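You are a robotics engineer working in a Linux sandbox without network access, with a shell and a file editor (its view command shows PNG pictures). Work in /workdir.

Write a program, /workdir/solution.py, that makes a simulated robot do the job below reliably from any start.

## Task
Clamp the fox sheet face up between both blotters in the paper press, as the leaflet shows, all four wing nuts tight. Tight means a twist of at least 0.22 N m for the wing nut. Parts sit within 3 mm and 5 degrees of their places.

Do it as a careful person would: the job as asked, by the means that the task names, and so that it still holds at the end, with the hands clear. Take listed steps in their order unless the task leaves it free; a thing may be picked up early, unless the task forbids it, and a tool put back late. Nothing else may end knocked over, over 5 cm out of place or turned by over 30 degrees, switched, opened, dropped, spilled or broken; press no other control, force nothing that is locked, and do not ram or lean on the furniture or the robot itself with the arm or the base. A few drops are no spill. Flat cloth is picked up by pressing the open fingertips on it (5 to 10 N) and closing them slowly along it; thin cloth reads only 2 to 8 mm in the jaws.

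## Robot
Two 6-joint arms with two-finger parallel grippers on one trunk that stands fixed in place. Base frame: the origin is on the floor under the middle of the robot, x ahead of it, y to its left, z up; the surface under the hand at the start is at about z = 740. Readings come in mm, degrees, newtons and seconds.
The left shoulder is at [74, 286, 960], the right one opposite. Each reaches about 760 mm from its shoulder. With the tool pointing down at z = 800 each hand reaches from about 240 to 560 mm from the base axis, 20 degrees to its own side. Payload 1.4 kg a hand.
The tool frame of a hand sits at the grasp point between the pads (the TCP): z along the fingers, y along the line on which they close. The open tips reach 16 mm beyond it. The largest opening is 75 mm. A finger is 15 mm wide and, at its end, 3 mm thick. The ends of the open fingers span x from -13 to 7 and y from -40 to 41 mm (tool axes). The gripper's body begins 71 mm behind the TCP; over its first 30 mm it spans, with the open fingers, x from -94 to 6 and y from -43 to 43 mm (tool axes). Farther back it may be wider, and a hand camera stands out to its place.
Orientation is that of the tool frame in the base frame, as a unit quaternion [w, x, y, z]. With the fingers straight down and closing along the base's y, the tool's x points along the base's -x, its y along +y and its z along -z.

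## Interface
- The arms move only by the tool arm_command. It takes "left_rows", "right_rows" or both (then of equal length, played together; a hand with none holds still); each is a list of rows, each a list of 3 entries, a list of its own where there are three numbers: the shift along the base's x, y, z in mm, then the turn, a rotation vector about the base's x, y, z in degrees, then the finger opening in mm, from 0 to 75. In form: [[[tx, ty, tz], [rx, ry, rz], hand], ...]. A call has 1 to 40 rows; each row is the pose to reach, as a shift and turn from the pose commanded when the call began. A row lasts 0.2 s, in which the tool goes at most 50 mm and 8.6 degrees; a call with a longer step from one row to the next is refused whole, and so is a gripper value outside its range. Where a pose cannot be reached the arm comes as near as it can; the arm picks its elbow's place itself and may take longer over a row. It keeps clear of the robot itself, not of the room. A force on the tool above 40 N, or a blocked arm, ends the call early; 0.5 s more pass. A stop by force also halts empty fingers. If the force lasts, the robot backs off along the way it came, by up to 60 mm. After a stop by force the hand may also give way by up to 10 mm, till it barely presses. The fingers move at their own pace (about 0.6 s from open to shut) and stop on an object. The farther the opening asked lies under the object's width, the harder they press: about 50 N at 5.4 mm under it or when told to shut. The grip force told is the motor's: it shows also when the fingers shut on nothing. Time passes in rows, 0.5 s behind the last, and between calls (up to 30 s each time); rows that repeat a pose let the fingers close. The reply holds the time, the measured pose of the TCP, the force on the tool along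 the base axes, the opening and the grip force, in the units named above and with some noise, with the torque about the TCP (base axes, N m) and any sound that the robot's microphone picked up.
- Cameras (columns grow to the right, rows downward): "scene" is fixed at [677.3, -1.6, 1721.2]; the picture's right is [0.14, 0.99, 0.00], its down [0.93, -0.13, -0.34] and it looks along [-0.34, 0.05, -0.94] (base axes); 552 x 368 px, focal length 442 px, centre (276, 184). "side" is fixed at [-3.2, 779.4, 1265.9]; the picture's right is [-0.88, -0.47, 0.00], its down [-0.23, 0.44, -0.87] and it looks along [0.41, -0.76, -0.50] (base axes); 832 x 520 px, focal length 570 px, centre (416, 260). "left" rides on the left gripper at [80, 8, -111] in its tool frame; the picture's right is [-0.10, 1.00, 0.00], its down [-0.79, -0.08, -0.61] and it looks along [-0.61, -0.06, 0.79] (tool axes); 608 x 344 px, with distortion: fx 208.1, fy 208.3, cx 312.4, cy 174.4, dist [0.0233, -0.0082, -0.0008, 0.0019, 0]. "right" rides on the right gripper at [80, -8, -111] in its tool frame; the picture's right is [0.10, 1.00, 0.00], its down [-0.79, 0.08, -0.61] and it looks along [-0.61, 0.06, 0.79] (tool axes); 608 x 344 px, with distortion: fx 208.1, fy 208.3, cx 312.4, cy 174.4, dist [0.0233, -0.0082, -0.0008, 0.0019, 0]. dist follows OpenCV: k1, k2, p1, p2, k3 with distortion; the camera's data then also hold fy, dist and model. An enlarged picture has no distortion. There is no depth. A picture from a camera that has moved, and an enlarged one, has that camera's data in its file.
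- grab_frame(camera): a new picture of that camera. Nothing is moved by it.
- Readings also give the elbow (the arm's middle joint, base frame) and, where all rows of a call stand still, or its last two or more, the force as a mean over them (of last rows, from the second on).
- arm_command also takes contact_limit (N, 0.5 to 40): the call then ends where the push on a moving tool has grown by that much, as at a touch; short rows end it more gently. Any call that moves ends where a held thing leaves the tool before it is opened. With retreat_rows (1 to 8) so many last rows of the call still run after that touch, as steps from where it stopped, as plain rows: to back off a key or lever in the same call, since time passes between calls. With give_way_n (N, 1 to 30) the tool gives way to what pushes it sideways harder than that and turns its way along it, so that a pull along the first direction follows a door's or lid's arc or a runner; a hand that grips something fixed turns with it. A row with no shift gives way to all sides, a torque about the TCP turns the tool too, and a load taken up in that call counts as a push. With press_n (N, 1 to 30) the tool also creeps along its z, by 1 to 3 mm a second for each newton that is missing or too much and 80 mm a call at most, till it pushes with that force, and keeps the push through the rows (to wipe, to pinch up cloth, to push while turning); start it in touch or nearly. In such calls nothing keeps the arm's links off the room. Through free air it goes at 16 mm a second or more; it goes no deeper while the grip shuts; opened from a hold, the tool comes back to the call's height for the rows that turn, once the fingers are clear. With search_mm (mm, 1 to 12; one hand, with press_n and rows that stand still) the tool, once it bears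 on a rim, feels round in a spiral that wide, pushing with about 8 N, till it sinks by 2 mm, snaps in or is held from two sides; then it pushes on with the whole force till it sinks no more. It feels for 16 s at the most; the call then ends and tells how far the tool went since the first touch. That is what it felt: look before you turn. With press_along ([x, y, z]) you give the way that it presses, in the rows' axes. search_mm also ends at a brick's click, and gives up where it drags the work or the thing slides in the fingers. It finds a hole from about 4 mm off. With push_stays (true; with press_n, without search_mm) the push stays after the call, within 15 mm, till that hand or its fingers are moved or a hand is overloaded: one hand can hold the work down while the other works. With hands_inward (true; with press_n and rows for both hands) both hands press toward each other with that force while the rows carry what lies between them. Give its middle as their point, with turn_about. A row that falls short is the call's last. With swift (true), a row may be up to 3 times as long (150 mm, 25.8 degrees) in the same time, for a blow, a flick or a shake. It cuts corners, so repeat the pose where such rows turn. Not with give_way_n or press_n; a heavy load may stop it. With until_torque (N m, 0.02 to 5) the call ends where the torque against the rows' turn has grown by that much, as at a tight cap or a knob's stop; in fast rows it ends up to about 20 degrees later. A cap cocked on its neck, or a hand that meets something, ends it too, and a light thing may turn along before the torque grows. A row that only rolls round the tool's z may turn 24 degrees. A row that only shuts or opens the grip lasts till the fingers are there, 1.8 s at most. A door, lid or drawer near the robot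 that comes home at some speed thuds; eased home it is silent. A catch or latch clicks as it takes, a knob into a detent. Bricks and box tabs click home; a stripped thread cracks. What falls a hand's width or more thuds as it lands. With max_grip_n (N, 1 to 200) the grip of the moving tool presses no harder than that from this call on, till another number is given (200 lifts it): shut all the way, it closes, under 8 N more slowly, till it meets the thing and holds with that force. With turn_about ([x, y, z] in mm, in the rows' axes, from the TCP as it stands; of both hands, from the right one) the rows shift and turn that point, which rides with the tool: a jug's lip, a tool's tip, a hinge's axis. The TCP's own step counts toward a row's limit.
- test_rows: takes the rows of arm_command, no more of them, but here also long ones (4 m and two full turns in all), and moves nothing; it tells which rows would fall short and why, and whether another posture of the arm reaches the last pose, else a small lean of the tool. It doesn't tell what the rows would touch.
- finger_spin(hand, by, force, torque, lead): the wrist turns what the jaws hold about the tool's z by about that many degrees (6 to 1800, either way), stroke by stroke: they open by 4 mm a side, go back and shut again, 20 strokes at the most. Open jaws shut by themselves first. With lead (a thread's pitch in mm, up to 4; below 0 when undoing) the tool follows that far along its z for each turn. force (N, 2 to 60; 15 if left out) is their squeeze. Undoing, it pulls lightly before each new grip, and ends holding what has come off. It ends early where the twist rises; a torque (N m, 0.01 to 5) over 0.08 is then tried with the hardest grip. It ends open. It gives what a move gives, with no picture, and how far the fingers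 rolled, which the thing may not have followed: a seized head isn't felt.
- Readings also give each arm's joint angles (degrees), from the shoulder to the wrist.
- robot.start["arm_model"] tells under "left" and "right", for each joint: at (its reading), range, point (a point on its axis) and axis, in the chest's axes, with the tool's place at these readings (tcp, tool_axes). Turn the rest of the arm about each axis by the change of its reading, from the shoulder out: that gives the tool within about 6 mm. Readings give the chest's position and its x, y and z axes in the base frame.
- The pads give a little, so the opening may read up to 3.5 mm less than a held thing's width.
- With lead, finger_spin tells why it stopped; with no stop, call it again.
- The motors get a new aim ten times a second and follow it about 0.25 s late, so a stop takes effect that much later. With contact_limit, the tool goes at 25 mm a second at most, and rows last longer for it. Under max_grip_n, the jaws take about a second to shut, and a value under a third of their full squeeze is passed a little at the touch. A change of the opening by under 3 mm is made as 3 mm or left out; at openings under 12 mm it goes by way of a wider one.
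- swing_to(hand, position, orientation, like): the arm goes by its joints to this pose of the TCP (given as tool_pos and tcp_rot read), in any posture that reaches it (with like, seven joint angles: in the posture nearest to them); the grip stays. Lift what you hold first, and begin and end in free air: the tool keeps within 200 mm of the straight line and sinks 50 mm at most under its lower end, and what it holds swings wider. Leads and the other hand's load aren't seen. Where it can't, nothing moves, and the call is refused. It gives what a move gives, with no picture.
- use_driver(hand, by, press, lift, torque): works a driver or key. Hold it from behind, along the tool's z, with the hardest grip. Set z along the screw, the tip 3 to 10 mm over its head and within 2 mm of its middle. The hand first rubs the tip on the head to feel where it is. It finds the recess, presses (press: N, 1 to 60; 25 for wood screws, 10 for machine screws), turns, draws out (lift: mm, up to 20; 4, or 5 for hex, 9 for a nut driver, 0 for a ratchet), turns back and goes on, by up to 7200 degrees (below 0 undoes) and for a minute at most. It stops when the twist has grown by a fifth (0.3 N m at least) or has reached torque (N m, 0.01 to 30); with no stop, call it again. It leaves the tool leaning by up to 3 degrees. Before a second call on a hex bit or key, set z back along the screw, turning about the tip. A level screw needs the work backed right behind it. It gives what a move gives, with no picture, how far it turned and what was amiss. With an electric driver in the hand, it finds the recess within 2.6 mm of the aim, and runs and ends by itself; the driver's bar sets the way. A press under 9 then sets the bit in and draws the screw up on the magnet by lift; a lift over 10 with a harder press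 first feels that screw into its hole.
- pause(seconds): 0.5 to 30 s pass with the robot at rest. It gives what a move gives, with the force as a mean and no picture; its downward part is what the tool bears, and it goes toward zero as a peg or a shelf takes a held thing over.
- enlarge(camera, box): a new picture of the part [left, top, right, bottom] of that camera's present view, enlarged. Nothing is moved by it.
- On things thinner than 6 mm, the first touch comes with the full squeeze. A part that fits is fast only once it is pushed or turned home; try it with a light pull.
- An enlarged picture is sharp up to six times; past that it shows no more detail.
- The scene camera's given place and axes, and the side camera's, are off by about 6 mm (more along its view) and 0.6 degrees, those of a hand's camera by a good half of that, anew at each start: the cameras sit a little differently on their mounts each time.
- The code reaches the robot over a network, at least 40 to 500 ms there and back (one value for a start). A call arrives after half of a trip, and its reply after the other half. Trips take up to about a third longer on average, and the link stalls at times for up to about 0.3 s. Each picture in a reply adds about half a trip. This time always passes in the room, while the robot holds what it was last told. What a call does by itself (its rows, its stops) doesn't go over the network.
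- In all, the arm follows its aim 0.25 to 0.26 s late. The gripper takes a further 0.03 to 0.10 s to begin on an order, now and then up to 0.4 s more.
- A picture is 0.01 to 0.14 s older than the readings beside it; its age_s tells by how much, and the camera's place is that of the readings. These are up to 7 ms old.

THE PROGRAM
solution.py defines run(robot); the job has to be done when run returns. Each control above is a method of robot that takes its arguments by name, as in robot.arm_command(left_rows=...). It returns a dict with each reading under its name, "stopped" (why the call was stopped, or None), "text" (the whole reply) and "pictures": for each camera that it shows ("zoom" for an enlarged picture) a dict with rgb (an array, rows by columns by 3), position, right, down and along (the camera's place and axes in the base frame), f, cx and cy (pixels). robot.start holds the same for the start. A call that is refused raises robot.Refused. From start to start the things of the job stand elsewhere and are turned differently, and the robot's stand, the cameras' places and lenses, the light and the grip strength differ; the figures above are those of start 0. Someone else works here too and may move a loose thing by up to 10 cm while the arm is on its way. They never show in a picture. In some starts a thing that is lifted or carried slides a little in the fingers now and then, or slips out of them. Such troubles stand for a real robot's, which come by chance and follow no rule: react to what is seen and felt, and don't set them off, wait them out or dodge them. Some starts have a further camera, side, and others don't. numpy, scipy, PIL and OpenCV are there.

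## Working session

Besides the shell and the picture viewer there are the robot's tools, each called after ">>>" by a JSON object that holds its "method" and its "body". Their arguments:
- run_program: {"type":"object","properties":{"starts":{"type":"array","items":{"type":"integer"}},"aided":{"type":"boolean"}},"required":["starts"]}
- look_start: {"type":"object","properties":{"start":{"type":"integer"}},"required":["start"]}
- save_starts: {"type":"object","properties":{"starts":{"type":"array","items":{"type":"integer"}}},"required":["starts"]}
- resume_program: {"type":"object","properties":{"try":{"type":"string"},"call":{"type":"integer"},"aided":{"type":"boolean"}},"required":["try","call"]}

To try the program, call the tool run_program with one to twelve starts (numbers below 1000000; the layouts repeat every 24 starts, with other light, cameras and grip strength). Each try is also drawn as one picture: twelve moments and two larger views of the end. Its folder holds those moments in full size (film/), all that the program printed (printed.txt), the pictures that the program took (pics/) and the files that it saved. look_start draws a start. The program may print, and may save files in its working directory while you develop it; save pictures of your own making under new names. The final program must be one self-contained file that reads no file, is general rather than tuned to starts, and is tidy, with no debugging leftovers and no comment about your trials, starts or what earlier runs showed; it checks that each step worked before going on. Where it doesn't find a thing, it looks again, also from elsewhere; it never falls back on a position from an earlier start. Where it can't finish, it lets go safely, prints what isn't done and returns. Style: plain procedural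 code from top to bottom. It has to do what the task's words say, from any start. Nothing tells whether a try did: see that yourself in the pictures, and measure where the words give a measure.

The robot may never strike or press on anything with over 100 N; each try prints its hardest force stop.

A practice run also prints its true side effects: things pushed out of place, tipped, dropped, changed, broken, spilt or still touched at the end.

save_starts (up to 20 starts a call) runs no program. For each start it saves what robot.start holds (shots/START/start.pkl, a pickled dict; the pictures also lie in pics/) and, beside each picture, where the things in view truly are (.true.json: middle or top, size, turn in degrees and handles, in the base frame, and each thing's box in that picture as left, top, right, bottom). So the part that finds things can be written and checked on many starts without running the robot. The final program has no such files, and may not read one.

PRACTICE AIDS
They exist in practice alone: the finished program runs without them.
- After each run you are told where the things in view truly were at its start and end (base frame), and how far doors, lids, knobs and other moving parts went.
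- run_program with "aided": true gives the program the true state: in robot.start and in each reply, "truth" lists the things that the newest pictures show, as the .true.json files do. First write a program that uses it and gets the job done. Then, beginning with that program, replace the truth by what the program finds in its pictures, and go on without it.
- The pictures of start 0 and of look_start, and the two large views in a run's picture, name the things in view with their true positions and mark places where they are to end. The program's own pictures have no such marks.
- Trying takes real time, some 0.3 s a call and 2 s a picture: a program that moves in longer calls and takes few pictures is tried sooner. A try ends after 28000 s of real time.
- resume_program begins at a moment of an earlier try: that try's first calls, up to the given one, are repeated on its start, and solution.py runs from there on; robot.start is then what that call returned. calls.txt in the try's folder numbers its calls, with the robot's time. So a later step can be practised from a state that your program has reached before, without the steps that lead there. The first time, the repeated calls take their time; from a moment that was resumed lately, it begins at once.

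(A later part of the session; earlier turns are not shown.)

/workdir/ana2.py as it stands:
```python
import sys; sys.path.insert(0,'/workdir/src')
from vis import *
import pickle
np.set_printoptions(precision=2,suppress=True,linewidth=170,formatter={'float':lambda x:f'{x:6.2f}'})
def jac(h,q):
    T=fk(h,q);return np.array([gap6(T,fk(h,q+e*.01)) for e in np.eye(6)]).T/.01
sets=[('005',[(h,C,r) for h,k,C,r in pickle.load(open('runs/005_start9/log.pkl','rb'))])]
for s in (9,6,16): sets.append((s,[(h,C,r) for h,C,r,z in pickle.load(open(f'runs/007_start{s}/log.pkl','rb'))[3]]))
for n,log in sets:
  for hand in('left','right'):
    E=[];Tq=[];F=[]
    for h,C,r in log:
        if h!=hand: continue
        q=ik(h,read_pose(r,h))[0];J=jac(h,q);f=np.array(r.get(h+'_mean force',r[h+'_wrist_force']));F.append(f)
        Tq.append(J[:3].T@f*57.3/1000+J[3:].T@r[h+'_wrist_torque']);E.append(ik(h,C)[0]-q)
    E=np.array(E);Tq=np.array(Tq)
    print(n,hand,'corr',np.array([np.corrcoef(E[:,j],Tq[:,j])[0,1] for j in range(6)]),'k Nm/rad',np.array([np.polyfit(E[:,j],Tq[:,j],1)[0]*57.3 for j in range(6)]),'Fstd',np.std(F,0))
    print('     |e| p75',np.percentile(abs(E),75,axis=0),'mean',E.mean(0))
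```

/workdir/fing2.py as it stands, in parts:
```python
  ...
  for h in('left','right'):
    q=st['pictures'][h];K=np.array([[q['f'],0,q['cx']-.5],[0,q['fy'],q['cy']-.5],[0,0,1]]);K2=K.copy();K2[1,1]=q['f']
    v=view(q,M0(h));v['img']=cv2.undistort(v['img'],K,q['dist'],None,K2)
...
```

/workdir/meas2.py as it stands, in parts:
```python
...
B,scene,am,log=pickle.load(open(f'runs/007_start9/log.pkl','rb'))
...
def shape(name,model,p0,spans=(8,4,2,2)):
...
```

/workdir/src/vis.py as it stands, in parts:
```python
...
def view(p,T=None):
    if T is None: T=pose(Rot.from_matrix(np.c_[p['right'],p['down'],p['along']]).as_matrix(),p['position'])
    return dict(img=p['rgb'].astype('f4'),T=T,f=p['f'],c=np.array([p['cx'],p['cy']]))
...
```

```bash
cd /workdir; mkdir -p old; mv src/kin.py src/vis.py old/; sed -i 's#/workdir/src#/workdir/old#' cal1.py cal2.py meas2.py fing2.py ana1.py ana2.py; cat > src/a_geom.py <<'E'
"""Loads the paper press: blotter, fox sheet, blotter, plate, washers, wing nuts.

Lengths are in mm and angles in degrees. A pose is a 4 x 4 matrix. The fixed camera finds
the parts; each arm is calibrated against the outline on the press base, and its hand
camera guides every grasp and every insertion.
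"""
import itertools
from types import SimpleNamespace

import cv2
import numpy as np
from scipy.optimize import least_squares
from scipy.spatial.transform import Rotation

X, Y, Z = np.eye(3)
FLIP = np.diag([-1.0, 1.0, -1.0])

# Heights; the board's top is taken as the datum and the arms are calibrated to it.
TABLE_Z, BOARD_Z, BASE_Z = 740.0, 748.0, 770.5

# Half sizes and other dimensions of the parts.
BOARD = (160.0, 395.0)
PRESS = (118.0, 95.0)
OUTLINE = (85.7, 64.9)
STUDS = np.array([[98.0, 75, 0], [-98, 75, 0], [-98, -75, 0], [98, -75, 0]])
STUD_HEIGHT = 34.5
PLATE_THICK = 12.0
HANDLE = (50.0, 10.0, 26.0)
BLOTTER = (83.0, 62.0, 1.0)
FOX = (74.0, 52.5, 0.4)
WASHER_R, WASHER_BORE, WASHER_H = 11.0, 4.4, 8.0

job = SimpleNamespace()


class Trouble(Exception):
    """A step did not work."""


# ---------------------------------------------------------------- geometry

def rot(axis, degrees):
    return cv2.Rodrigues(np.radians(degrees) * np.asarray(axis, float))[0]


def turn_of(R):
    return Rotation.from_matrix(R).as_rotvec(degrees=True)


def unit(v):
    v = np.asarray(v, float)
    return v / (np.linalg.norm(v, axis=-1, keepdims=True) + 1e-12)


def pose(R, p):
    T = np.eye(4)
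    T[:3, :3], T[:3, 3] = R, p
    return T


def flat(x, y, z, yaw=0.0):
    return pose(rot(Z, yaw), [x, y, z])


def inv(T):
    return pose(T[:3, :3].T, -T[:3, :3].T @ T[:3, 3])


def apply(T, P):
    return np.asarray(P, float) @ T[:3, :3].T + T[:3, 3]


def shifted(T, d):
    return pose(T[:3, :3], T[:3, 3] + d)


def twisted(T, d):
    """T shifted by d[:3] and turned about its own origin by the rotation vector d[3:]."""
    return pose(rot(d[3:], 1) @ T[:3, :3], T[:3, 3] + d[:3])


def turned(T, point, axis, degrees):
    R = rot(axis, degrees)
    return pose(R @ T[:3, :3], point + R @ (T[:3, 3] - point))


def between(A, B):
    """The twist that takes pose A to pose B."""
    return np.r_[B[:3, 3] - A[:3, 3], turn_of(B[:3, :3] @ A[:3, :3].T)]


def heading(v):
    return np.degrees(np.arctan2(v[1], v[0]))


def wrap(degrees, period=360):
    return (degrees + period / 2) % period - period / 2


def tilt_of(T):
    return np.degrees(np.arccos(np.clip(T[2, 2], -1, 1)))


def levelled(T, z):
    return flat(T[0, 3], T[1, 3], z, heading(T[:3, 0]))


def pointing_down(yaw=0.0, lean=0.0):
    """Fingers down, the camera behind them as seen along yaw, the tips leaning ahead."""
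    return rot(Z, yaw) @ rot(Y, -lean) @ FLIP


def ramp(x, low, high):
    return np.clip((x - low) / (high - low), 0, 1)


def box_distance(T, half, P):
    d = np.abs(apply(inv(T), P)) - half
    return np.linalg.norm(np.maximum(d, 0), axis=-1) + np.minimum(d.max(-1), 0)


def box_points(half, step):
    axes = [np.linspace(-h, h, int(2 * h / step) + 2) if h > 1.5 else [0.0] for h in half]
    return np.array(list(itertools.product(*axes)))


E
cat > src/b_arm.py <<'E'
# ---------------------------------------------------------------- arm model

JOINT_RANGE = np.array([[-148, 148], [-88, 118], [-88, 85], [-178, -2], [-88, 88], [-118, 118.0]])
UPPER_ARM, FOREARM, WRIST, HAND = 264.0, np.array([245.0, 0, 60]), 74.0, np.array([44.0, 0, 166.3])
FRICTION_BAND = np.array([0.25, 0.8, 0.75, 0.45, 0.42, 0.45])
GEAR_PLAY = 0.15
# Spread of the arm's errors: joint zeros, sag, place of the arm, mount of its camera.
ERROR_SPREAD = np.array([1, 1, 2, 3, 3, 2, 0.01, 0.1, 0.3, 0.5, 0.4, 0.01,
                         15, 15, 15, 4, 4, 4, 0.4, 0.4, 0.4])


def chain(arm, q):
    """Points on the joint axes, the axes and the tool pose for joint angles q."""
    R1 = rot(Z, q[0])
    R2, R3, R4 = (R1 @ rot(Y, pitch) for pitch in np.cumsum(q[1:4]))
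    R5 = R4 @ rot(X, q[4])
    R6 = R5 @ rot(Z, q[5]) @ FLIP
    steps = [arm.root, R1 @ [20, 0, 0], R2[:, 2] * UPPER_ARM, R3 @ FOREARM, -R4[:, 2] * WRIST, 0 * Z]
    points = np.cumsum(steps, axis=0)
    axes = np.array([Z, R1[:, 1], R1[:, 1], R1[:, 1], R4[:, 0], R5[:, 2]])
    return points, axes, pose(R6, points[5] + R6 @ HAND)


def forward(arm, q):
    return chain(arm, q)[2]


def inverse(arm, T):
    """Joint angles for a tool pose, and how many mm the arm is short of full stretch."""
    wrist = T[:3, 3] - T[:3, :3] @ HAND - arm.root
    pan = heading(wrist)
    M = rot(Z, -pan) @ T[:3, :3] @ FLIP
    pitch, side, roll = np.degrees([np.arctan2(M[0, 2], M[2, 2]), np.arcsin(np.clip(-M[1, 2], -1, 1)),
                                    np.arctan2(M[1, 0], M[1, 1])])
    v = rot(Z, -pan) @ wrist - [20, 0, 0] + rot(Y, pitch)[:, 2] * WRIST
    span, fore = np.hypot(v[0], v[2]), np.linalg.norm(FOREARM)
    bend = np.arccos(np.clip((span ** 2 - UPPER_ARM ** 2 - fore ** 2) / (2 * UPPER_ARM * fore), -1, 1))
    lift = np.degrees(np.arctan2(v[0], v[2]) - np.arctan2(fore * np.sin(bend), UPPER_ARM + fore * np.cos(bend)))
    elbow = np.degrees(bend - np.arctan2(FOREARM[0], FOREARM[2]))
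    return np.array([pan, lift, elbow, pitch - lift - elbow, side, roll]), UPPER_ARM + fore - span


def gravity_torques(arm, q):
    points, axes, T = chain(arm, q)
    masses = [(1, 1.4, points[1:3].mean(0)), (2, 1.0, points[2:4].mean(0)), (4, 0.9, points[4]),
              (5, 0.7, points[4] + 85 * T[:3, 2])]
    torques = np.zeros(6)
    for joint, kg, centre in masses:
        torques[:joint + 1] += (np.cross(centre - points, -0.00981 * kg * Z) * axes).sum(1)[:joint + 1]
    return torques - [0, 7, 4, 0, 0, 0]


def joint_errors(arm, q):
    return arm.errors[:6] + arm.errors[6:12] * gravity_torques(arm, q)


def true_pose(arm, q, play=0.0):
    return shifted(forward(arm, q + joint_errors(arm, q) + play * np.eye(6)[0]), arm.errors[12:15])


def joints_for(arm, T):
    """Joint readings that truly put the tool at T, and the room left to the arm's limits."""
    q, spare = inverse(arm, shifted(T, -arm.errors[12:15]))
    q = q - joint_errors(arm, q - arm.errors[:6])
    room = np.minimum(q - JOINT_RANGE[:, 0], JOINT_RANGE[:, 1] - q).min() - 1.5
    return q, min(room, spare - 3, (q[2] + 64) / 2)


def tool_pose(arm):
    return true_pose(arm, arm.q, arm.play)


def camera_mount(arm):
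    return twisted(arm.mount, arm.errors[15:])


def read_pose(reading, name):
    w, x, y, z = reading[name + "_tcp_rot"]
    return pose(Rotation.from_quat([x, y, z, w]).as_matrix(), reading[name + "_tool_pos"])


def make_arm(name):
    start = job.robot.start
    first_axis = start["arm_model"][name]["point"][0]
    T = read_pose(start, name)
    arm = SimpleNamespace(name=name, side=1 if name == "left" else -1, command=T, errors=np.zeros(21),
                          root=np.add(start["chest position"], [first_axis[0], first_axis[1], 0]),
                          mount=inv(T) @ camera_pose(start["pictures"][name]), play=0.0,
                          opening=start[name + "_finger_gap"], load=None, band=FRICTION_BAND.copy())
    arm.q = inverse(arm, T)[0]
    return arm


def note(reply):
    """Takes over the readings of a reply."""
    for arm in job.arms:
        if arm.name + "_tool_pos" in reply:
            q = inverse(arm, read_pose(reply, arm.name))[0]
            arm.play = np.clip(arm.play - (q[0] - arm.q[0]), -GEAR_PLAY, GEAR_PLAY)
            arm.q = q
            arm.gap = reply[arm.name + "_finger_gap"]
            arm.force = np.array(reply.get(arm.name + "_mean force", reply[arm.name + "_wrist_force"]))
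            arm.torque = np.array(reply[arm.name + "_wrist_torque"])
    return reply


# ---------------------------------------------------------------- clearance

def hand_balls(opening):
    """Balls (x, y, z, radius) that fill the hand, in tool axes."""
    finger = [(4, 1.5, 14, 2), (-3, 1.5, 14, 2), (3, 2.5, 5, 3), (-11, 2.5, 4, 3), (2, 3.5, -6, 4),
              (-19, 3.5, -6, 4), (0, 6, -20, 6), (-16, 6, -20, 6), (-32, 5, -20, 6), (-4, 10, -38, 10),
              (-26, 10, -38, 10), (-48, 9, -40, 9), (-6, 16, -57, 12), (-34, 16, -57, 12),
              (-62, 16, -57, 12), (-86, 16, -57, 11)]
    balls = [(x, s * (y + opening / 2), z, r) for x, y, z, r in finger for s in (1, -1)]
    balls += [(x, y, -78, 12) for x in (-5, -32, -60, -86) for y in (-32, 0, 32)]
    balls += [(-44, 0, z, 31) for z in (-105, -135)] + [(-44, 0, -170, 40), (-84, 0, -100, 16)]
    balls += [(x, 0, -124, 10) for x in (10, 35, 60)] + [(87, 0, -121, 20)]
    return np.array(balls, float)


def tool_balls(T, opening, load=None):
    balls = hand_balls(opening)
    if load is not None:
        balls = np.vstack([balls, load])
    return np.c_[apply(T, balls[:, :3]), balls[:, 3]]


def arm_balls(arm, q, opening, load=None):
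    points, axes, T = chain(arm, q + arm.errors[:6])
    links = [points[2] + f * (points[3] - points[2]) for f in (0, 0.25, 0.5, 0.75, 1)]
    links += [points[4] + 45 * axes[4], points[1:3].mean(0)]
    balls = np.vstack([np.c_[links, np.full(len(links), 42.0)], tool_balls(T, opening, load)])
    return balls + np.r_[arm.errors[12:15], 0]


def clearance(balls, skip=()):
    """The least distance from the balls to the things of the room."""
    least = np.inf
    for name, (T, half) in obstacles().items():
        if not name.startswith(tuple(skip)):
            least = min(least, (box_distance(T, half, balls[..., :3]) - balls[..., 3]).min())
    return least


def arms_apart(arm, balls):
    other = job.arms[arm is job.arms[0]]
    theirs = arm_balls(other, other.q, other.opening, other.load)[::2]
    ours = balls.reshape(-1, 4)[::3]
    return (np.linalg.norm(ours[:, None, :3] - theirs[:, :3], axis=2) - ours[:, 3:] - theirs[:, 3]).min()


def posture_ok(arm, T, opening, margin, skip=(), load=None):
    q, room = joints_for(arm, T)
    return room > 0 and clearance(arm_balls(arm, q, opening, load), skip) > margin


def leg_clear(arm, qa, qb, margin):
    """Whether the joints can go straight from qa to qb; less room is asked close to the ends."""
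    steps = int(np.abs((qb - qa) * [1.5, 1.5, 1, 1, 1, 0.6]).max() / 3) + 2
    balls = np.array([arm_balls(arm, qa + f * (qb - qa), arm.opening, arm.load) for f in np.linspace(0, 1, steps)])
    need = min(margin, clearance(balls[0]) - 1, clearance(balls[-1]) - 1)
    return clearance(balls) >= need and arms_apart(arm, balls) > 25


def plan(arm, goal, margin=22):
    """Joint waypoints from the present posture to the goal that keep clear of the room."""
    def raised(q, height, back):
        T = true_pose(arm, q)
        inward = unit((arm.root - T[:3, 3]) * [1, 1, 0])
        high = joints_for(arm, shifted(T, height * Z + back * inward))[0]
        return np.clip(high, JOINT_RANGE[:, 0] + [4, 4, 26, 4, 4, 4], JOINT_RANGE[:, 1] - 4)

    lifts = [(0, 0), (35, 0), (80, 10), (140, 30), (210, 60)]
    pairs = sorted(itertools.product(lifts, lifts), key=lambda p: p[0][0] + p[1][0])
    routes = [[raised(arm.q, *a)] * (a[0] > 0) + [raised(goal, *b)] * (b[0] > 0) for a, b in pairs]
    for a, b in pairs:
        first, last = raised(arm.q, *a), raised(goal, *b)
        for folded in ([5, -5, -85], [-10, 0, -75]):
            middle = (first + last) / 2
            middle[1:4] = folded
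            routes.append([first, middle, last])
    known = {}
    for route in routes:
        points = [arm.q] + route + [goal]
        for qa, qb in zip(points, points[1:]):
            key = (qa.tobytes(), qb.tobytes())
            if key not in known:
                known[key] = leg_clear(arm, qa, qb, margin)
            if not known[key]:
                break
        else:
            return points[1:]
    if margin > 8:
        return plan(arm, goal, margin / 2)
    raise Trouble("no clear way for the %s arm" % arm.name)


# ---------------------------------------------------------------- motion

def send(arm, commands, opening=None, **options):
    """Plays commanded tool poses as rows and returns the last reply."""
    if opening is not None:
        arm.opening = float(np.clip(opening, 0, 75))
    for first in range(0, len(commands), 40):
        part = commands[first:first + 40]
        steps = [between(arm.command, T) for T in part]
        rows = [[d[:3].tolist(), d[3:].tolist(), arm.opening] for d in steps]
        reply = note(job.robot.arm_command(**{arm.name + "_rows": rows}, **options))
        arm.command = part[-1]
        if reply["stopped"]:
            arm.command = forward(arm, arm.q)
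            break
    return reply


def joint_rows(arm, waypoints, speed):
    """Commanded poses along joint waypoints at up to speed mm a row, eased at both ends."""
    points = [inverse(arm, arm.command)[0]] + list(waypoints)
    fine = [points[0]]
    for qa, qb in zip(points, points[1:]):
        count = int(np.abs(qb - qa).max() / 2) + 1
        fine += [qa + (qb - qa) * (i + 1) / count for i in range(count)]
    poses = [forward(arm, q) for q in fine]
    steps = np.array([between(A, B) for A, B in zip(poses, poses[1:])])
    cost = np.maximum(np.linalg.norm(steps[:, :3], axis=1) / speed,
                      np.linalg.norm(steps[:, 3:], axis=1) / min(8.0, speed / 3))
    along = np.r_[0, np.cumsum(cost + 1e-9)]
    count = int(along[-1]) + 1
    pace = np.r_[0.5, np.ones(count - 1), 0.5] if count > 2 else np.ones(count)
    marks = np.cumsum(pace) / pace.sum() * along[-1]
    return [forward(arm, np.array([np.interp(m, along, joint) for joint in np.transpose(fine)])) for m in marks]


def against_friction(arm, goal, start):
    """The joint command that ends at the goal readings although the joints drag."""
    push = np.clip((goal - start) / 0.12, -1, 1)
    return np.clip(goal + 0.85 * arm.band * push, JOINT_RANGE[:, 0] + 0.3, JOINT_RANGE[:, 1] - 0.3)


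def goal_joints(arm, T):
    q, room = joints_for(arm, T)
    if room < -1.4:
        raise Trouble("out of the %s arm's reach" % arm.name)
    q[0] -= np.clip(arm.play - 3 * (q[0] - arm.play - arm.q[0]), -GEAR_PLAY, GEAR_PLAY)
    return q


def checked(reply):
    if reply["stopped"]:
        raise Trouble("the arm was stopped: " + reply["stopped"])
    return reply


def travel(arm, T, opening=None, speed=46):
    """Goes to a pose in free air by a clear way."""
    if opening is not None and abs(opening - arm.opening) > 2:
        arm.opening = opening
    route = plan(arm, goal_joints(arm, T))
    route[-1] = against_friction(arm, route[-1], ([arm.q] + route)[-2])
    return checked(send(arm, joint_rows(arm, route, speed)))


def glide_route(arm, poses):
    """Joint commands that take the tool along straight lines through the poses."""
    route, here, q = [], tool_pose(arm), arm.q
    for T in poses:
        d = between(here, T)
        count = int(max(np.linalg.norm(d[:3]) / 8, np.linalg.norm(d[3:]) / 4)) + 1
        for i in range(count):
            goal = goal_joints(arm, twisted(here, d * (i + 1) / count))
            route.append(against_friction(arm, goal, q))
            q = goal
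        here = T
    return route


def glide(arm, *poses, opening=None, speed=20, **options):
    return send(arm, joint_rows(arm, glide_route(arm, poses), speed), opening, **options)


def settle(arm, T, within=0.5, tries=4):
    """Corrects the command until the readings put the tool at T."""
    for _ in range(tries):
        off = between(tool_pose(arm), T)
        if np.linalg.norm(off[:3]) < within and np.linalg.norm(off[3:]) < within:
            return
        goal, command = goal_joints(arm, T), inverse(arm, arm.command)[0]
        miss, lead = goal - arm.q, command - arm.q
        dragging = (miss * lead > 0) & (np.abs(lead) > 0.6 * arm.band)
        command = np.where(dragging, command + miss, against_friction(arm, goal, arm.q))
        checked(send(arm, joint_rows(arm, [command], 20)))


def fingers(arm, opening, force=200):
    """Opens or shuts the fingers and returns the gap."""
    send(arm, [arm.command], opening, max_grip_n=force)
    return arm.gap


def park(arm):
    """Folds the arm away to its own side, out of the fixed camera's view of the board."""
    goal = np.array([85 * arm.side, -5, 5, -20, 0, 0.0])
    if np.abs(goal - arm.q).max() > 5:
        checked(send(arm, joint_rows(arm, plan(arm, goal), 46)))


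E
cat > src/c_vis.py <<'E'
# ---------------------------------------------------------------- pictures

def camera_pose(picture):
    axes = np.c_[picture["right"], picture["down"], picture["along"]]
    return pose(Rotation.from_matrix(axes).as_matrix(), picture["position"])


def make_view(picture, T):
    return SimpleNamespace(image=picture["rgb"].astype("f4"), T=T, f=picture["f"],
                           centre=np.array([picture["cx"], picture["cy"]]))


def project(view, P):
    Q = (np.asarray(P, float) - view.T[:3, 3]) @ view.T[:3, :3]
    return Q[..., :2] / np.maximum(Q[..., 2:], 1) * view.f + view.centre


def back_project(view, pixels, z):
    """Where the rays through the pixels meet the level z."""
    xy = (np.asarray(pixels, float) - view.centre) / view.f
    rays = np.concatenate([xy, np.ones_like(xy[..., :1])], -1) @ view.T[:3, :3].T
    return view.T[:3, 3] + rays * (z - view.T[2, 3]) / rays[..., 2:]


def sample(image, pixels):
    grid = (pixels.reshape(len(pixels), -1, 2) - 0.5).astype("f4")
    values = cv2.remap(image, grid, None, cv2.INTER_LINEAR, borderMode=cv2.BORDER_REPLICATE)
    return values.reshape(pixels.shape[:-1] + image.shape[2:])


def enlarged(camera, T, points, pad):
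    """An enlarged picture, from a camera at pose T, that holds the points and pad mm round them."""
    whole = make_view(job.robot.start["pictures"][camera], T)
    size = np.array(whole.image.shape[1::-1], float)
    points = np.reshape(points, (-1, 3))
    pixels = project(whole, points)
    border = pad * whole.f / max(60, apply(inv(T), points)[:, 2].mean())
    low, high = np.clip(pixels.min(0) - border, 0, size), np.clip(pixels.max(0) + border, 0, size)
    half = size / 2 * np.clip(((high - low) / size).max(), 1 / 6, 0.97)
    middle = np.clip((low + high) / 2, half, size - half)
    box = [int(round(v)) for v in np.r_[middle - half, middle + half]]
    return make_view(job.robot.enlarge(camera=camera, box=box)["pictures"]["zoom"], T)


def scene_view(points, pad):
    return enlarged("scene", job.scene_pose, points, pad)


def hand_view(arm, points, pad):
    return enlarged(arm.name, tool_pose(arm) @ camera_mount(arm), points, pad)


# ---------------------------------------------------------------- colours

def tints(colour):
    """Logarithms of red over green, blue over green, and green."""
    logs = np.log(colour + 4)
    return logs[..., 0] - logs[..., 1], logs[..., 2] - logs[..., 1], logs[..., 1]


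def woody(colour):
    red, blue, _ = tints(colour)
    return ramp(red - blue, 0.10, 0.22) * ramp(red, 0.0, 0.06)


def brassy(colour):
    red, blue, _ = tints(colour)
    return ramp(-blue, 0.12, 0.35) * ramp(-blue - 1.5 * red, -0.05, 0.12)


def bluish(colour):
    red, blue, _ = tints(colour)
    return ramp(blue - red, 0.2, 0.32) * ramp(blue, 0.04, 0.1)


def contrast(a, b):
    return np.abs(a - b).sum(-1) / (a + b + 20).sum(-1)


# An edge rule rates the colours just inside, on and just outside a supposed edge.

def dark_line(inside, on, outside):
    sides = np.minimum(inside[..., 1], outside[..., 1])
    return np.clip((sides - on[..., 1]) / (sides + 10), 0, 1) * np.maximum(woody(inside), woody(outside))


def any_edge(inside, on, outside):
    return contrast(inside, outside)


def dark_inside(inside, on, outside):
    return np.maximum((outside - inside).sum(-1), 0) / (inside + outside + 20).sum(-1)


def wood_inside(inside, on, outside):
    return contrast(inside, outside) * woody(inside)


def wood_outside(inside, on, outside):
    return contrast(inside, outside) * woody(outside)


def brass_inside(inside, on, outside):
    return contrast(inside, outside) * np.maximum(brassy(inside) - 0.7 * brassy(outside), 0)


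# ---------------------------------------------------------------- fitting shapes to edges

def corners(half, z=0.0):
    a, b = half[:2]
    return np.array([[a, b, z], [-a, b, z], [-a, -b, z], [a, -b, z]], float)


def along_sides(points, count, closed=True):
    """Points on the sides of a polygon and the directions of these sides."""
    starts, ends = (points, np.roll(points, -1, 0)) if closed else (points[:-1], points[1:])
    share = ((np.arange(count) + 0.5) / count)[:, None]
    P = starts[:, None] + (ends - starts)[:, None] * share
    return P.reshape(-1, 3), np.repeat(unit(ends - starts), count, 0)


def circle(centre, radius, count):
    angles = np.arange(count) * 2 * np.pi / count
    outward = np.c_[np.cos(angles), np.sin(angles), 0 * angles]
    return centre + radius * outward, np.cross(Z, outward)


def find_edges(view, T, P, D, rule, span):
    """Seeks edges across the projected points P, which run anticlockwise along D as seen."""
    pixels = project(view, apply(T, P))
    tangent = unit(project(view, apply(T, P + 0.1 * D)) - pixels)
    normal = np.c_[-tangent[:, 1], tangent[:, 0]]
    inside = ((pixels > 3) & (pixels < np.array(view.image.shape[1::-1]) - 3)).all(1)
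    steps = np.arange(-int(2 * span) - 5, int(2 * span) + 6) / 2
    spots = (pixels[:, None, None] + steps[:, None, None] * normal[:, None, None]
             + np.array([[-1.5], [0], [1.5]]) * tangent[:, None, None])
    profile = sample(view.image, spots).mean(2)
    score, steps = rule(profile[:, :-8], profile[:, 4:-4], profile[:, 8:]), steps[4:-4]
    peaks = score[:, 1:-1] * (score[:, 1:-1] >= np.maximum(score[:, :-2], score[:, 2:]))
    best, each = np.argmax(peaks * (1 - 0.6 * (steps[1:-1] / span) ** 2), 1), np.arange(len(P))
    a, b, c = (score[each, best + i] for i in range(3))
    offset = steps[best + 1] + 0.25 * np.clip((a - c) / (a - 2 * b + c - 1e-9), -1, 1)
    return pixels + offset[:, None] * normal, normal, ramp(peaks[each, best], 0.025, 0.1) * inside


def fit(views, T, shape, spread, spans, prior=None):
    """Moves the pose T until the shape's edges lie on those in the views.

    shape(eye) lists the edges (points, directions, rule) as seen from a point in the shape's
    own axes; spread tells how far the pose may leave the prior. Returns the pose and the
    share of the edge points that were found.
    """
    prior, stiffness = T if prior is None else prior, 1 / np.square(spread)
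    for span in spans:
        seen = [(view, P) + find_edges(view, T, P, D, rule, span) for view in views
                for P, D, rule in shape(apply(inv(T), view.T[:3, 3])) if len(P)]
        if not seen:
            return T, 0.0
        strength = np.concatenate([edge[4] for edge in seen])

        def misses(U):
            return np.concatenate([((project(view, apply(U, P)) - at) * normal).sum(1)
                                   for view, P, at, normal, _ in seen])

        for step in range(6):
            miss = misses(T)
            J = np.array([misses(twisted(T, 0.01 * e)) - miss for e in np.eye(6)]).T / 0.01
            scale = max(0.8, 0.7 * span * 0.6 ** step)
            weight = strength / (1 + (miss / scale) ** 2) ** 2 / max(1, scale) ** 2
            T = twisted(T, -np.linalg.solve(J.T @ (J * weight[:, None]) + np.diag(stiffness),
                                            J.T @ (weight * miss) + between(prior, T) * stiffness))
    job.last_fit = seen, strength * (np.abs(misses(T)) < 1.5)  # DEV
    return T, float(np.mean(strength * (np.abs(misses(T)) < 1.5)))


def best_overlap(view, likeness, guesses, inner, outer, reach):
    """The guess, moved across the picture, with most likeness at its inner and least at its outer points."""
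    step = max(1, int(reach / 18))
    grid = np.arange(-reach, reach + 1, step)
    shifts = np.stack(np.meshgrid(grid, grid), -1).reshape(-1, 1, 2)
    likeness = cv2.GaussianBlur(likeness.astype("f4"), (0, 0), 0.7 * step)
    best = (-np.inf, None, None)
    for T in guesses:
        score = (sample(likeness, project(view, apply(T, inner)) + shifts).mean(1)
                 - sample(likeness, project(view, apply(T, outer)) + shifts).mean(1))
        if score.max() > best[0]:
            best = (score.max(), T, shifts[score.argmax(), 0])
    score, T, shift = best
    return shifted(T, view.T[:3, :2] @ shift * apply(inv(view.T), T[:3, 3])[2] / view.f), score


def base_shape(eye):
    return [along_sides(corners(OUTLINE), 30) + (dark_line,)]


def finger_shape(eye):
    """The outlines of the fully open fingers as the hand's camera sees them."""
    rim = np.array([[5, 17.8, -35], [5.5, 7.45, -11.4], [5.5, 2.55, 15.5], [5.5, 0, 15.5],
                    [-5.8, -0.2, 16], [-30, 0.5, -11]]) + 37.5 * Y
    P, D = along_sides(rim, 7, closed=False)
    return [(P, D, dark_inside), (P * [1, -1, 1], D * [-1, 1, -1], dark_inside)]


def locate_base(view, guess, reach):
    likeness = woody(view.image) * ramp(tints(view.image)[2], 3.5, 4.2)
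    towards = view.T[:3, 3] - guess[:3, 3]
    guesses = [twisted(guess, np.r_[towards * k, 0, 0, a]) for a in (-6, -3, 0, 3, 6) for k in (-0.04, 0, 0.04)]
    inner, outer = (along_sides(corners(np.add(PRESS, grow), z), 15)[0] for grow, z in ((-5, 0), (6, -5)))
    T = best_overlap(view, likeness, guesses, inner, outer, reach)[0]
    return fit([view], T, base_shape, [30, 30, 30, 5, 5, 5], [20, 12, 8, 4, 2, 2])


E
cat > src/e_cal.py <<'E'
# ---------------------------------------------------------------- calibration

def calibration_poses(arm):
    """A few widely different postures from which the hand's camera sees the press base."""
    options = []
    for yaw, lean, sway, distance in itertools.product(range(-150, 151, 25), (-15, 5, 25), (-30, -15, 0, 15, 30),
                                                       (240, 310)):
        R = rot(X, sway) @ pointing_down(yaw, lean)
        sight = R @ [-0.45, 0, 0.89]
        T = pose(R, job.base[:3, 3] - distance * sight - R @ arm.mount[:3, 3])
        q, room = joints_for(arm, T)
        if sight[2] < -0.62 and room > 4 and clearance(arm_balls(arm, q, 75)) > 45:
            options.append((q, T))
    if len(options) < 5:
        raise Trouble("the %s hand cannot look at the press base" % arm.name)
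    scale = np.array([1, 1, 1, 1.5, 1.5, 0.6])
    chosen = [min(options, key=lambda o: o[0][5])]
    while len(chosen) < 5:
        chosen.append(max(options, key=lambda o: min(np.linalg.norm((o[0] - c[0]) * scale) for c in chosen)))
    return [T for q, T in sorted(chosen, key=lambda o: o[0][5])]


def solve_errors(arm, sightings, mounts):
    """Fits the arm's errors to where its camera truly was, and to where that sees the fingertips."""
    tips = np.median([apply(inv(M), [0, 0, 10]) for M in mounts], axis=0) if mounts else None

    def misses(errors):
        arm.errors = errors
        mount = camera_mount(arm)
        terms = [between(true_pose(arm, q, play), camera @ inv(mount)) / ([0.8] * 3 + [0.15] * 3)
                 for q, play, camera in sightings]
        if mounts:
            terms.append((apply(mount, tips) - [0, 0, 10]) / 0.05)
        return np.concatenate(terms + [errors / ERROR_SPREAD])

    result = least_squares(misses, arm.errors, x_scale=ERROR_SPREAD, loss="soft_l1", f_scale=3, ftol=1e-4)
    arm.errors = result.x
    log("cal", arm.name, len(sightings), len(mounts), result.x, "rms", np.sqrt(np.mean(result.fun ** 2)))  # DEV


def calibrate(arm):
    sightings, mounts = [], []
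    fingertips = [[6, 45, 16], [6, -45, 16], [6, 55, -30], [6, -55, -30]]
    for T in calibration_poses(arm):
        travel(arm, T, 75)
        note(job.robot.pause(seconds=0.5))
        view = hand_view(arm, np.vstack([apply(job.base, corners(PRESS)), apply(tool_pose(arm), fingertips)]), 15)
        seen, found = locate_base(view, job.base, 80)
        show("cal", view, found)  # DEV
        if found > 0.5:
            sightings.append((arm.q, arm.play, job.base @ inv(seen) @ view.T))
        view.T = arm.mount
        seen, found = fit([view], np.eye(4), finger_shape, [6, 6, 6, 0.3, 0.3, 0.3], [16, 10, 6, 3, 2])
        log("tips", between(np.eye(4), seen), found)  # DEV
        if found > 0.7:
            mounts.append(inv(seen) @ arm.mount)
        if len(sightings) == 1:
            solve_errors(arm, sightings, mounts)
    if len(sightings) < 3 or not mounts:
        raise Trouble("the %s hand's camera could not be calibrated" % arm.name)
    solve_errors(arm, sightings, mounts)


E
cat > src/dev.py <<'E'
# development aids
import pickle, time, os
np.set_printoptions(precision=2, suppress=True, linewidth=200)
_n = [0]
def log(*a):
    with open('log.txt', 'a') as f:
        print('[%.0f #%d]' % (getattr(job, 'now', 0), getattr(job, 'calls', 0)), *[('%.2f' % x if isinstance(x, (float, np.floating)) else x) for x in a], file=f)
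def overlay(view):
    im = np.ascontiguousarray(view.image[:, :, ::-1].astype('u1')); i = 0
    seen, good = getattr(job, 'last_fit', ([], []))
    for v, P, uv, n, w in seen:
        g = good[i:i + len(P)]; i += len(P)
        if v is not view: continue
        for p, gg, ww in zip(uv, g, w):
            if abs(p).max() < 5000: cv2.circle(im, (int(p[0]), int(p[1])), 1, (0, 255, 0) if gg > .3 else (0, 0, 255) if ww > .3 else (255, 0, 0), -1)
    return im
def show(name, view, *a, **extra):
    _n[0] += 1
    os.makedirs('dbg', exist_ok=True)
    f = 'dbg/%03d_%s' % (_n[0], name)
    cv2.imwrite(f + '.jpg', overlay(view), [1, 88])
    pickle.dump(dict(rgb=view.image.astype('u1'), T=view.T, f=view.f, centre=view.centre, tools=[tool_pose(x) for x in job.arms], gaps=[x.gap for x in job.arms], **extra), open(f + '.pkl', 'wb'))
    log(f[4:], *a)
def load_view(f):
    d = pickle.load(open(f, 'rb'))
    return SimpleNamespace(image=d['rgb'].astype('f4'), **d)
class Spy:
    def __init__(s, r): s.r = r; s.start = r.start; s.Refused = r.Refused; job.calls = 0; job.truth = r.start.get('truth')
    def __getattr__(s, k):
        def call(**kw):
            job.calls += 1
            r = getattr(s.r, k)(**kw)
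            job.now = r.get('time_s', getattr(job, 'now', 0))
            if r.get('truth'): job.truth = r['truth']
            odd = [l for l in r['text'].split('\n') if not l.startswith(('time_s', 'left_', 'right_', 'chest', 'left joints', 'right joints', 'taken')) and 'times; it has' not in l]
            if odd: log('   >>', k, ' | '.join(odd)[:400])
            return r
        return call
def snapshot(name):
    d = {k: v for k, v in vars(job).items() if k not in ('robot', 'last_fit')}
    pickle.dump((d, job.robot.start), open('state_%s.pkl' % name, 'wb')); log('snapshot', name)
def restore(robot, f):
    d, start = pickle.load(open(f, 'rb'))
    vars(job).update(d); calls = job.calls
    now = robot.start
    job.robot = Spy(robot); job.robot.start = start; job.calls = calls
    note(now)
def truth(name):
    return [t for t in job.truth if t['name'] == name]
def shot(name, cam, P, pad):
    if cam == 'side': v = enlarged('side', camera_pose(job.robot.start['pictures']['side']), P, pad)
    elif cam == 'scene': v = scene_view(P, pad)
    else: v = hand_view(cam, P, pad)
    show(name, v); return v
E
cat > build.py <<'E'
import sys,glob,re
# usage: build.py [final | experiment file]
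mode=sys.argv[1] if len(sys.argv)>1 else 'dev'
parts=sorted(glob.glob('/workdir/src/[a-z]_*.py'))
s=''.join(open(p).read() for p in parts)
if mode=='final':
    s=''.join(l for l in s.splitlines(True) if not l.rstrip().endswith('# DEV')).rstrip()+'\n'
else:
    s+=open('/workdir/src/dev.py').read()
    open('/workdir/lib.py','w').write(s)
    if mode!='dev': s+=open(mode).read()
open('/workdir/solution.py','w').write(s)
compile(s,'solution.py','exec')
E
cat > exp1.py <<'E'
def obstacles():
    return job.obs
def aided_setup(robot):
    job.robot=Spy(robot)
    job.arms=[make_arm('left'),make_arm('right')];note(robot.start)
    job.scene_pose=camera_pose(robot.start['pictures']['scene'])
    b=truth('press base')[0];job.base=flat(*b['centre'][:2],BASE_Z,b['yaw']+90)
    f=truth('fox sheet')[0]['centre']
    job.obs={'table':(flat(700,0,700),np.array([450,900,48.])),'base':(shifted(job.base,8*Z),np.array([118,95,27.])),
      'sheets':(flat(f[0],f[1]-50,815),np.array([85,70,62.])),
      'leaflet':(pose(rot(Y,30),[f[0]+235,f[1]+260,870]),np.array([8,230,160.]))}
    for a in job.arms: park(a)
    v=scene_view(apply(job.base,corners(PRESS)),30)
    T,q=locate_base(v,job.base,40);show('base',v,between(job.base,T),q)
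    job.scene_pose=job.base@inv(T)@job.scene_pose
def run(robot):
    aided_setup(robot);L,R=job.arms
    for a in (R,L):
        calibrate(a)
        if a is R: park(a)
    snapshot('cal')
    nut=np.array([376,-60,758.])
    for yaw,lean in ((-20,0),(-20,35),(-60,20),(-110,10),(-110,25),(30,10)):
        Rm=pointing_down(yaw,lean);T=pose(Rm,nut-Rm@[10,0,50])
        if not posture_ok(L,T,75,5): log('skip',yaw,lean);continue
        travel(L,T);log('travel',between(tool_pose(L),T))
        for i in range(3): settle(L,T,.2,1);log('   ',between(tool_pose(L),T))
        shot('nut',L,nut,25)
    # contact test on the base
    T=pose(pointing_down(-20),[450,100,BASE_Z+16+35]);job.obs.pop('base')
    travel(L,shifted(T,40*Z),0);glide(L,T);settle(L,T)
    v=hand_view(L,apply(job.base,corners(PRESS)),10);B,q=fit([v],job.base,base_shape,[30,30,30,5,5,5],[8,4,2,2]);show('base',v,between(job.base,B),q)
    r=glide(L,shifted(T,-45*Z),speed=5,contact_limit=4);log('touch',tool_pose(L)[:3,3],L.force,r['stopped'])
    note(job.robot.pause(seconds=.5));log('touch',tool_pose(L)[:3,3],L.force)
    for i in range(6):
        send(L,[shifted(L.command,-3*Z)]*3);log('push',tool_pose(L)[:3,3],L.force,between(forward(L,L.q),L.command))
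    v=hand_view(L,apply(job.base,corners(PRESS)),10);B,q=fit([v],job.base,base_shape,[30,30,30,5,5,5],[8,4,2,2]);show('base',v,between(job.base,B),q,'tip over base',apply(inv(B)@tool_pose(L),[0,0,16]))
    send(L,[shifted(L.command,40*Z)]);q=inverse(L,L.command)[0]
    send(L,[forward(L,q+a*1.2*np.array([1,1,-1,1,1,1])) for a in (1,-.8,.6,-.45,.3,-.15,0)]);log('cmd offset',between(L.command,forward(L,L.q)))
    # drag the base by a near stud
    S=apply(job.base,STUDS[1]+[0,0,25]);T=pose(pointing_down(0),S-[0,0,-8])
    travel(L,shifted(T,50*Z),30);glide(L,T);settle(L,T);log('stud gap',fingers(L,0))
    for i in range(12):
        send(L,[shifted(L.command,[-4*k,0,0]) for k in (1,2,2,2)]);log('drag',tool_pose(L)[:3,3],L.force,between(forward(L,L.q),L.command))
    L.command=L.command.copy();fingers(L,40);send(L,[shifted(L.command,[0,0,30*k]) for k in (1,2,3)])
    shot('end','scene',job.base[:3,3],200)
E
python3 build.py exp1.py
```

```text
(no output)
```

>>> {"method": "run_program", "body": {"starts": [9], "aided": true}}

```text
start 9: the program ran to its end; ended at 134 s after 94 calls; force stops 0; side effects: none; picture: runs/008_start9/film.png
truly, at the start (base frame, mm): press base middle [508.0, 100.0, 776.0], turned -90.0 degrees; blotter middle [533.0, -158.0, 815.0], turned 90.0 degrees; fox sheet middle [533.0, -111.0, 805.0], turned -90.0 degrees; blotter middle [533.0, -208.0, 815.0], turned 90.0 degrees; press plate middle [523.0, 355.0, 767.0], turned -90.0 degrees; spacer washer middle [341.0, 387.0, 752.0], turned 169.0 degrees; spacer washer middle [358.0, 223.0, 752.0], turned 139.0 degrees; spacer washer middle [415.0, 476.0, 752.0], turned 172.0 degrees; spacer washer middle [322.0, 489.0, 749.0], turned 23.0 degrees; wing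 nut middle [376.0, -60.0, 758.0], turned 160.0 degrees; wing nut middle [376.0, -122.0, 758.0], turned 175.0 degrees; wing nut middle [376.0, -184.0, 758.0], turned -170.0 degrees; wing nut middle [376.0, -246.0, 758.0], turned -155.0 degrees; press drawing board middle [488.0, 100.0, 744.0], turned -90.0 degrees; sheet holder middle [533.0, -160.0, 762.0], turned -90.0 degrees
truly, at the end (base frame, mm): press base middle [451.0, 115.0, 776.0], turned -83.0 degrees; blotter middle [533.0, -158.0, 815.0], turned 90.0 degrees; fox sheet middle [533.0, -111.0, 805.0], turned -90.0 degrees; blotter middle [533.0, -208.0, 815.0], turned 90.0 degrees; press plate middle [523.0, 355.0, 767.0], turned -90.0 degrees; spacer washer middle [341.0, 387.0, 752.0], turned 169.0 degrees; spacer washer middle [358.0, 223.0, 752.0], turned 139.0 degrees; spacer washer middle [415.0, 476.0, 752.0], turned 172.0 degrees; spacer washer middle [322.0, 489.0, 749.0], turned 24.0 degrees; wing nut middle [376.0, -60.0, 758.0], turned 160.0 degrees; wing nut middle [376.0, -122.0, 758.0], turned 175.0 degrees; wing nut middle [376.0, -184.0, 758.0], turned -170.0 degrees; wing nut middle [376.0, -246.0, 758.0], turned -155.0 degrees; press drawing board middle [488.0, 100.0, 744.0], turned -90.0 degrees; sheet holder middle [533.0, -160.0, 762.0], turned -90.0 degrees
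```

```bash
cd /workdir; d=$(ls -d runs/* | tail -1); cat $d/printed.txt; cut -c1-220 $d/log.txt
```

```text
[7 #3] 001_base [-2.89 -5.19 -1.59 -0.56 -0.13 -0.12] 1.00
[14 #6] 002_cal 0.89
[14 #6] tips [-1.84  1.89  1.78 -0.15 -0.08  0.22] 0.97
[14 #6] cal right 1 1 [  0.34  -0.12  -0.57  -2.3   -2.42   0.37  -0.    -0.01  -0.02  -0.03   0.01  -0.   -14.01   3.71  -5.67   1.89  -1.99  -1.74  -0.05  -0.02   0.02] rms 0.33
[18 #9] 003_cal 0.98
[18 #9] tips [-1.75  1.77  1.69 -0.14  0.04  0.12] 1.00
[21 #12] 004_cal 0.95
[21 #12] tips [-1.98  1.8   2.36 -0.17 -0.05  0.11] 0.96
[25 #15] 005_cal 0.97
[25 #15] tips [-1.89  1.8   1.76 -0.04 -0.    0.16] 0.96
[30 #18] 006_cal 0.98
[30 #18] tips [-1.99  1.84  2.11 -0.07 -0.    0.11] 0.96
[30 #18] cal right 5 5 [ -0.14  -0.79   2.55  -5.79  -2.14   0.6   -0.     0.15  -0.13   0.37   0.37   0.   -18.93   6.44   9.66   2.04  -1.67  -1.69   0.09  -0.1   -0.04] rms 0.96
[46 #22] 007_cal 0.89
[46 #22] tips [ 1.94  3.51  0.65 -0.09 -0.04  0.09] 0.90
[46 #22] cal left 1 1 [-0.14 -0.01 -0.08  0.24  2.12 -0.05 -0.   -0.   -0.   -0.   -0.01  0.    0.49 -5.32  1.91 -1.9  -3.26 -0.62  0.1  -0.02  0.04] rms 0.24
[51 #25] 008_cal 0.95
[51 #25] tips [ 2.03  3.4   0.98 -0.16  0.01  0.17] 0.99
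[55 #28] 009_cal 0.98
[55 #28] tips [ 1.73  3.09  1.94 -0.11 -0.15  0.12] 0.89
[58 #31] 010_cal 0.94
[58 #31] tips [ 1.81  3.11  2.07 -0.12 -0.1   0.19] 0.90
[62 #34] 011_cal 0.82
[62 #34] tips [ 0.97  3.3   3.27 -0.15 -0.27  0.11] 0.93
[62 #34] cal left 5 5 [-0.68 -0.72  0.43  0.4   1.99  0.2   0.    0.01  0.14  0.37  0.55 -0.    3.6  -1.72 -0.74 -2.06 -2.82 -2.16  0.39  0.19 -0.2 ] rms 0.61
[62 #34] snapshot cal
[62 #34] skip -20 0
[68 #35] travel [ 0.26 -1.37  0.09 -0.13 -0.48 -0.32]
[69 #36]     [0.17 0.01 0.09 0.03 0.36 0.04]
[69 #37]     [ 0.62  0.46  0.19 -0.11  0.01  0.2 ]
[70 #38]     [-0.37 -0.53 -0.21 -0.01 -0.04 -0.14]
[70 #39] 012_nut
[72 #40] travel [-0.33  0.26 -0.59 -0.12  0.06 -0.12]
[73 #41]     [-0.43 -0.64  0.05  0.16 -0.09  0.08]
[74 #42]     [-0.79 -0.97  0.19 -0.18  0.23 -0.35]
[75 #43]     [-0.49  0.82 -1.56  0.06 -0.13  0.15]
[75 #44] 013_nut
[78 #45] travel [-1.92 -3.06 -1.08  0.    0.32 -0.59]
[79 #46]     [ 0.49 -1.69  3.67 -0.44 -0.36  0.07]
[79 #47]     [ 0.8  -0.01  2.48 -0.31 -0.13  0.04]
[80 #48]     [ 0.74 -0.21  0.73  0.12  0.01  0.24]
[80 #49] 014_nut
[82 #50] travel [ 2.97 -2.36  5.27 -0.76 -0.22 -0.33]
[83 #51]     [ 1.33 -0.87  0.52 -0.45 -0.09  0.23]
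[84 #52]     [-0.23 -0.55  0.59  0.18 -0.27 -0.02]
[85 #53]     [-0.66 -1.13  0.75 -0.11 -0.03 -0.28]
[85 #54] 015_nut
[85 #54] skip 30 10
[93 #61] 016_base [ 0.54 -0.18  0.49 -0.11 -0.01  0.1 ] 0.73
[96 #62]    >> arm_command stopped in row 11 (left hand): the force on the tool changed by as much as was asked; the commanded pose now lies on the row's line, as far along as the tool got
[96 #62] touch [448.04 101.12 788.38] [0.1 0.  0.6] stopped in row 11 (left hand): the force on the tool changed by as much as was asked; the commanded pose now lies on the row's line, as far along as the tool got
[97 #63] touch [448.13 101.09 788.38] [-0.42 -0.12  0.47]
[98 #64] push [448.28 100.99 788.29] [-0.01 -0.31  1.41] [-0.2  0.2 -2.9 -0.  -0.   0. ]
[99 #65] push [448.38 100.89 788.09] [ 1.06 -0.61  2.75] [-0.5  -0.1  -5.7  -0.   -0.   -0.13]
[101 #66] push [448.41 100.95 787.89] [0.09 0.01 3.73] [-0.4  0.1 -8.5 -0.  -0.   0. ]
[102 #67] push [448.52 100.88 787.48] [ 0.1  -0.11  4.7 ] [ -0.5    0.2  -11.1    0.02   0.11  -0.13]
[103 #68] push [448.52 100.97 787.29] [-0.19  0.22  5.72] [ -0.4    0.3  -13.9    0.02   0.11  -0.  ]
[104 #69] push [448.5  100.8  787.09] [-0.71  0.39  6.48] [ -0.5    0.2  -16.7   -0.    -0.    -0.13]
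[104 #70] 017_base [ 1.57 -0.88 -0.28 -0.19 -0.1   0.07] 0.71 tip over base [-61.13   1.81   0.97]
[107 #72] cmd offset [-0.9   1.3  -4.7   0.21  0.55  0.12]
[115 #79] stud gap 7.00
[116 #80] drag [413.44 174.43 806.5 ] [ 2.59 -0.87 -0.05] [-2.95 -0.17  5.49 -0.33 -0.25 -0.05]
[118 #81] drag [412.23 174.87 806.61] [ 3.26 -1.84  0.27] [-9.45  0.53  5.29  0.01  1.23 -0.31]
[119 #82] drag [411.39 174.86 806.95] [ 4.42 -1.79  0.32] [-16.65   0.73   4.89   0.12   2.84  -0.34]
[120 #83] drag [407.37 175.12 807.02] [ 4.61 -0.99  0.19] [-20.65   0.53   4.79  -0.11   3.87  -0.25]
[122 #84] drag [401.09 176.08 806.87] [ 4.94 -0.94  0.01] [-22.35  -0.37   4.89  -0.11   4.22  -0.26]
[123 #85] drag [393.85 176.75 806.65] [ 4.4  -0.65 -0.33] [-23.05  -0.97   5.09  -0.34   4.33  -0.27]
[125 #86] drag [385.42 176.73 806.69] [ 4.17 -0.67 -0.11] [-22.55  -0.87   4.99  -0.34   4.21  -0.26]
[126 #87] drag [377.47 177.11 806.74] [ 4.5  -0.57  0.25] [-22.55  -1.17   4.89  -0.34   4.33  -0.27]
[128 #88] drag [369.84 176.79 806.69] [ 3.86 -0.2   0.03] [-22.85  -0.77   4.89  -0.34   4.22  -0.15]
[129 #89] drag [361.33 176.67 806.54] [ 3.96 -0.3  -0.22] [-22.25  -0.57   4.99  -0.46   4.22  -0.04]
[130 #90] drag [352.51 177.04 806.58] [ 3.98 -0.59 -0.18] [-21.35  -0.87   4.89  -0.46   3.99  -0.03]
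[132 #91] drag [343.9  176.83 806.71] [ 3.82 -0.39  0.01] [-20.65  -0.57   4.69  -0.46   3.99   0.08]
[134 #94] 018_end
```

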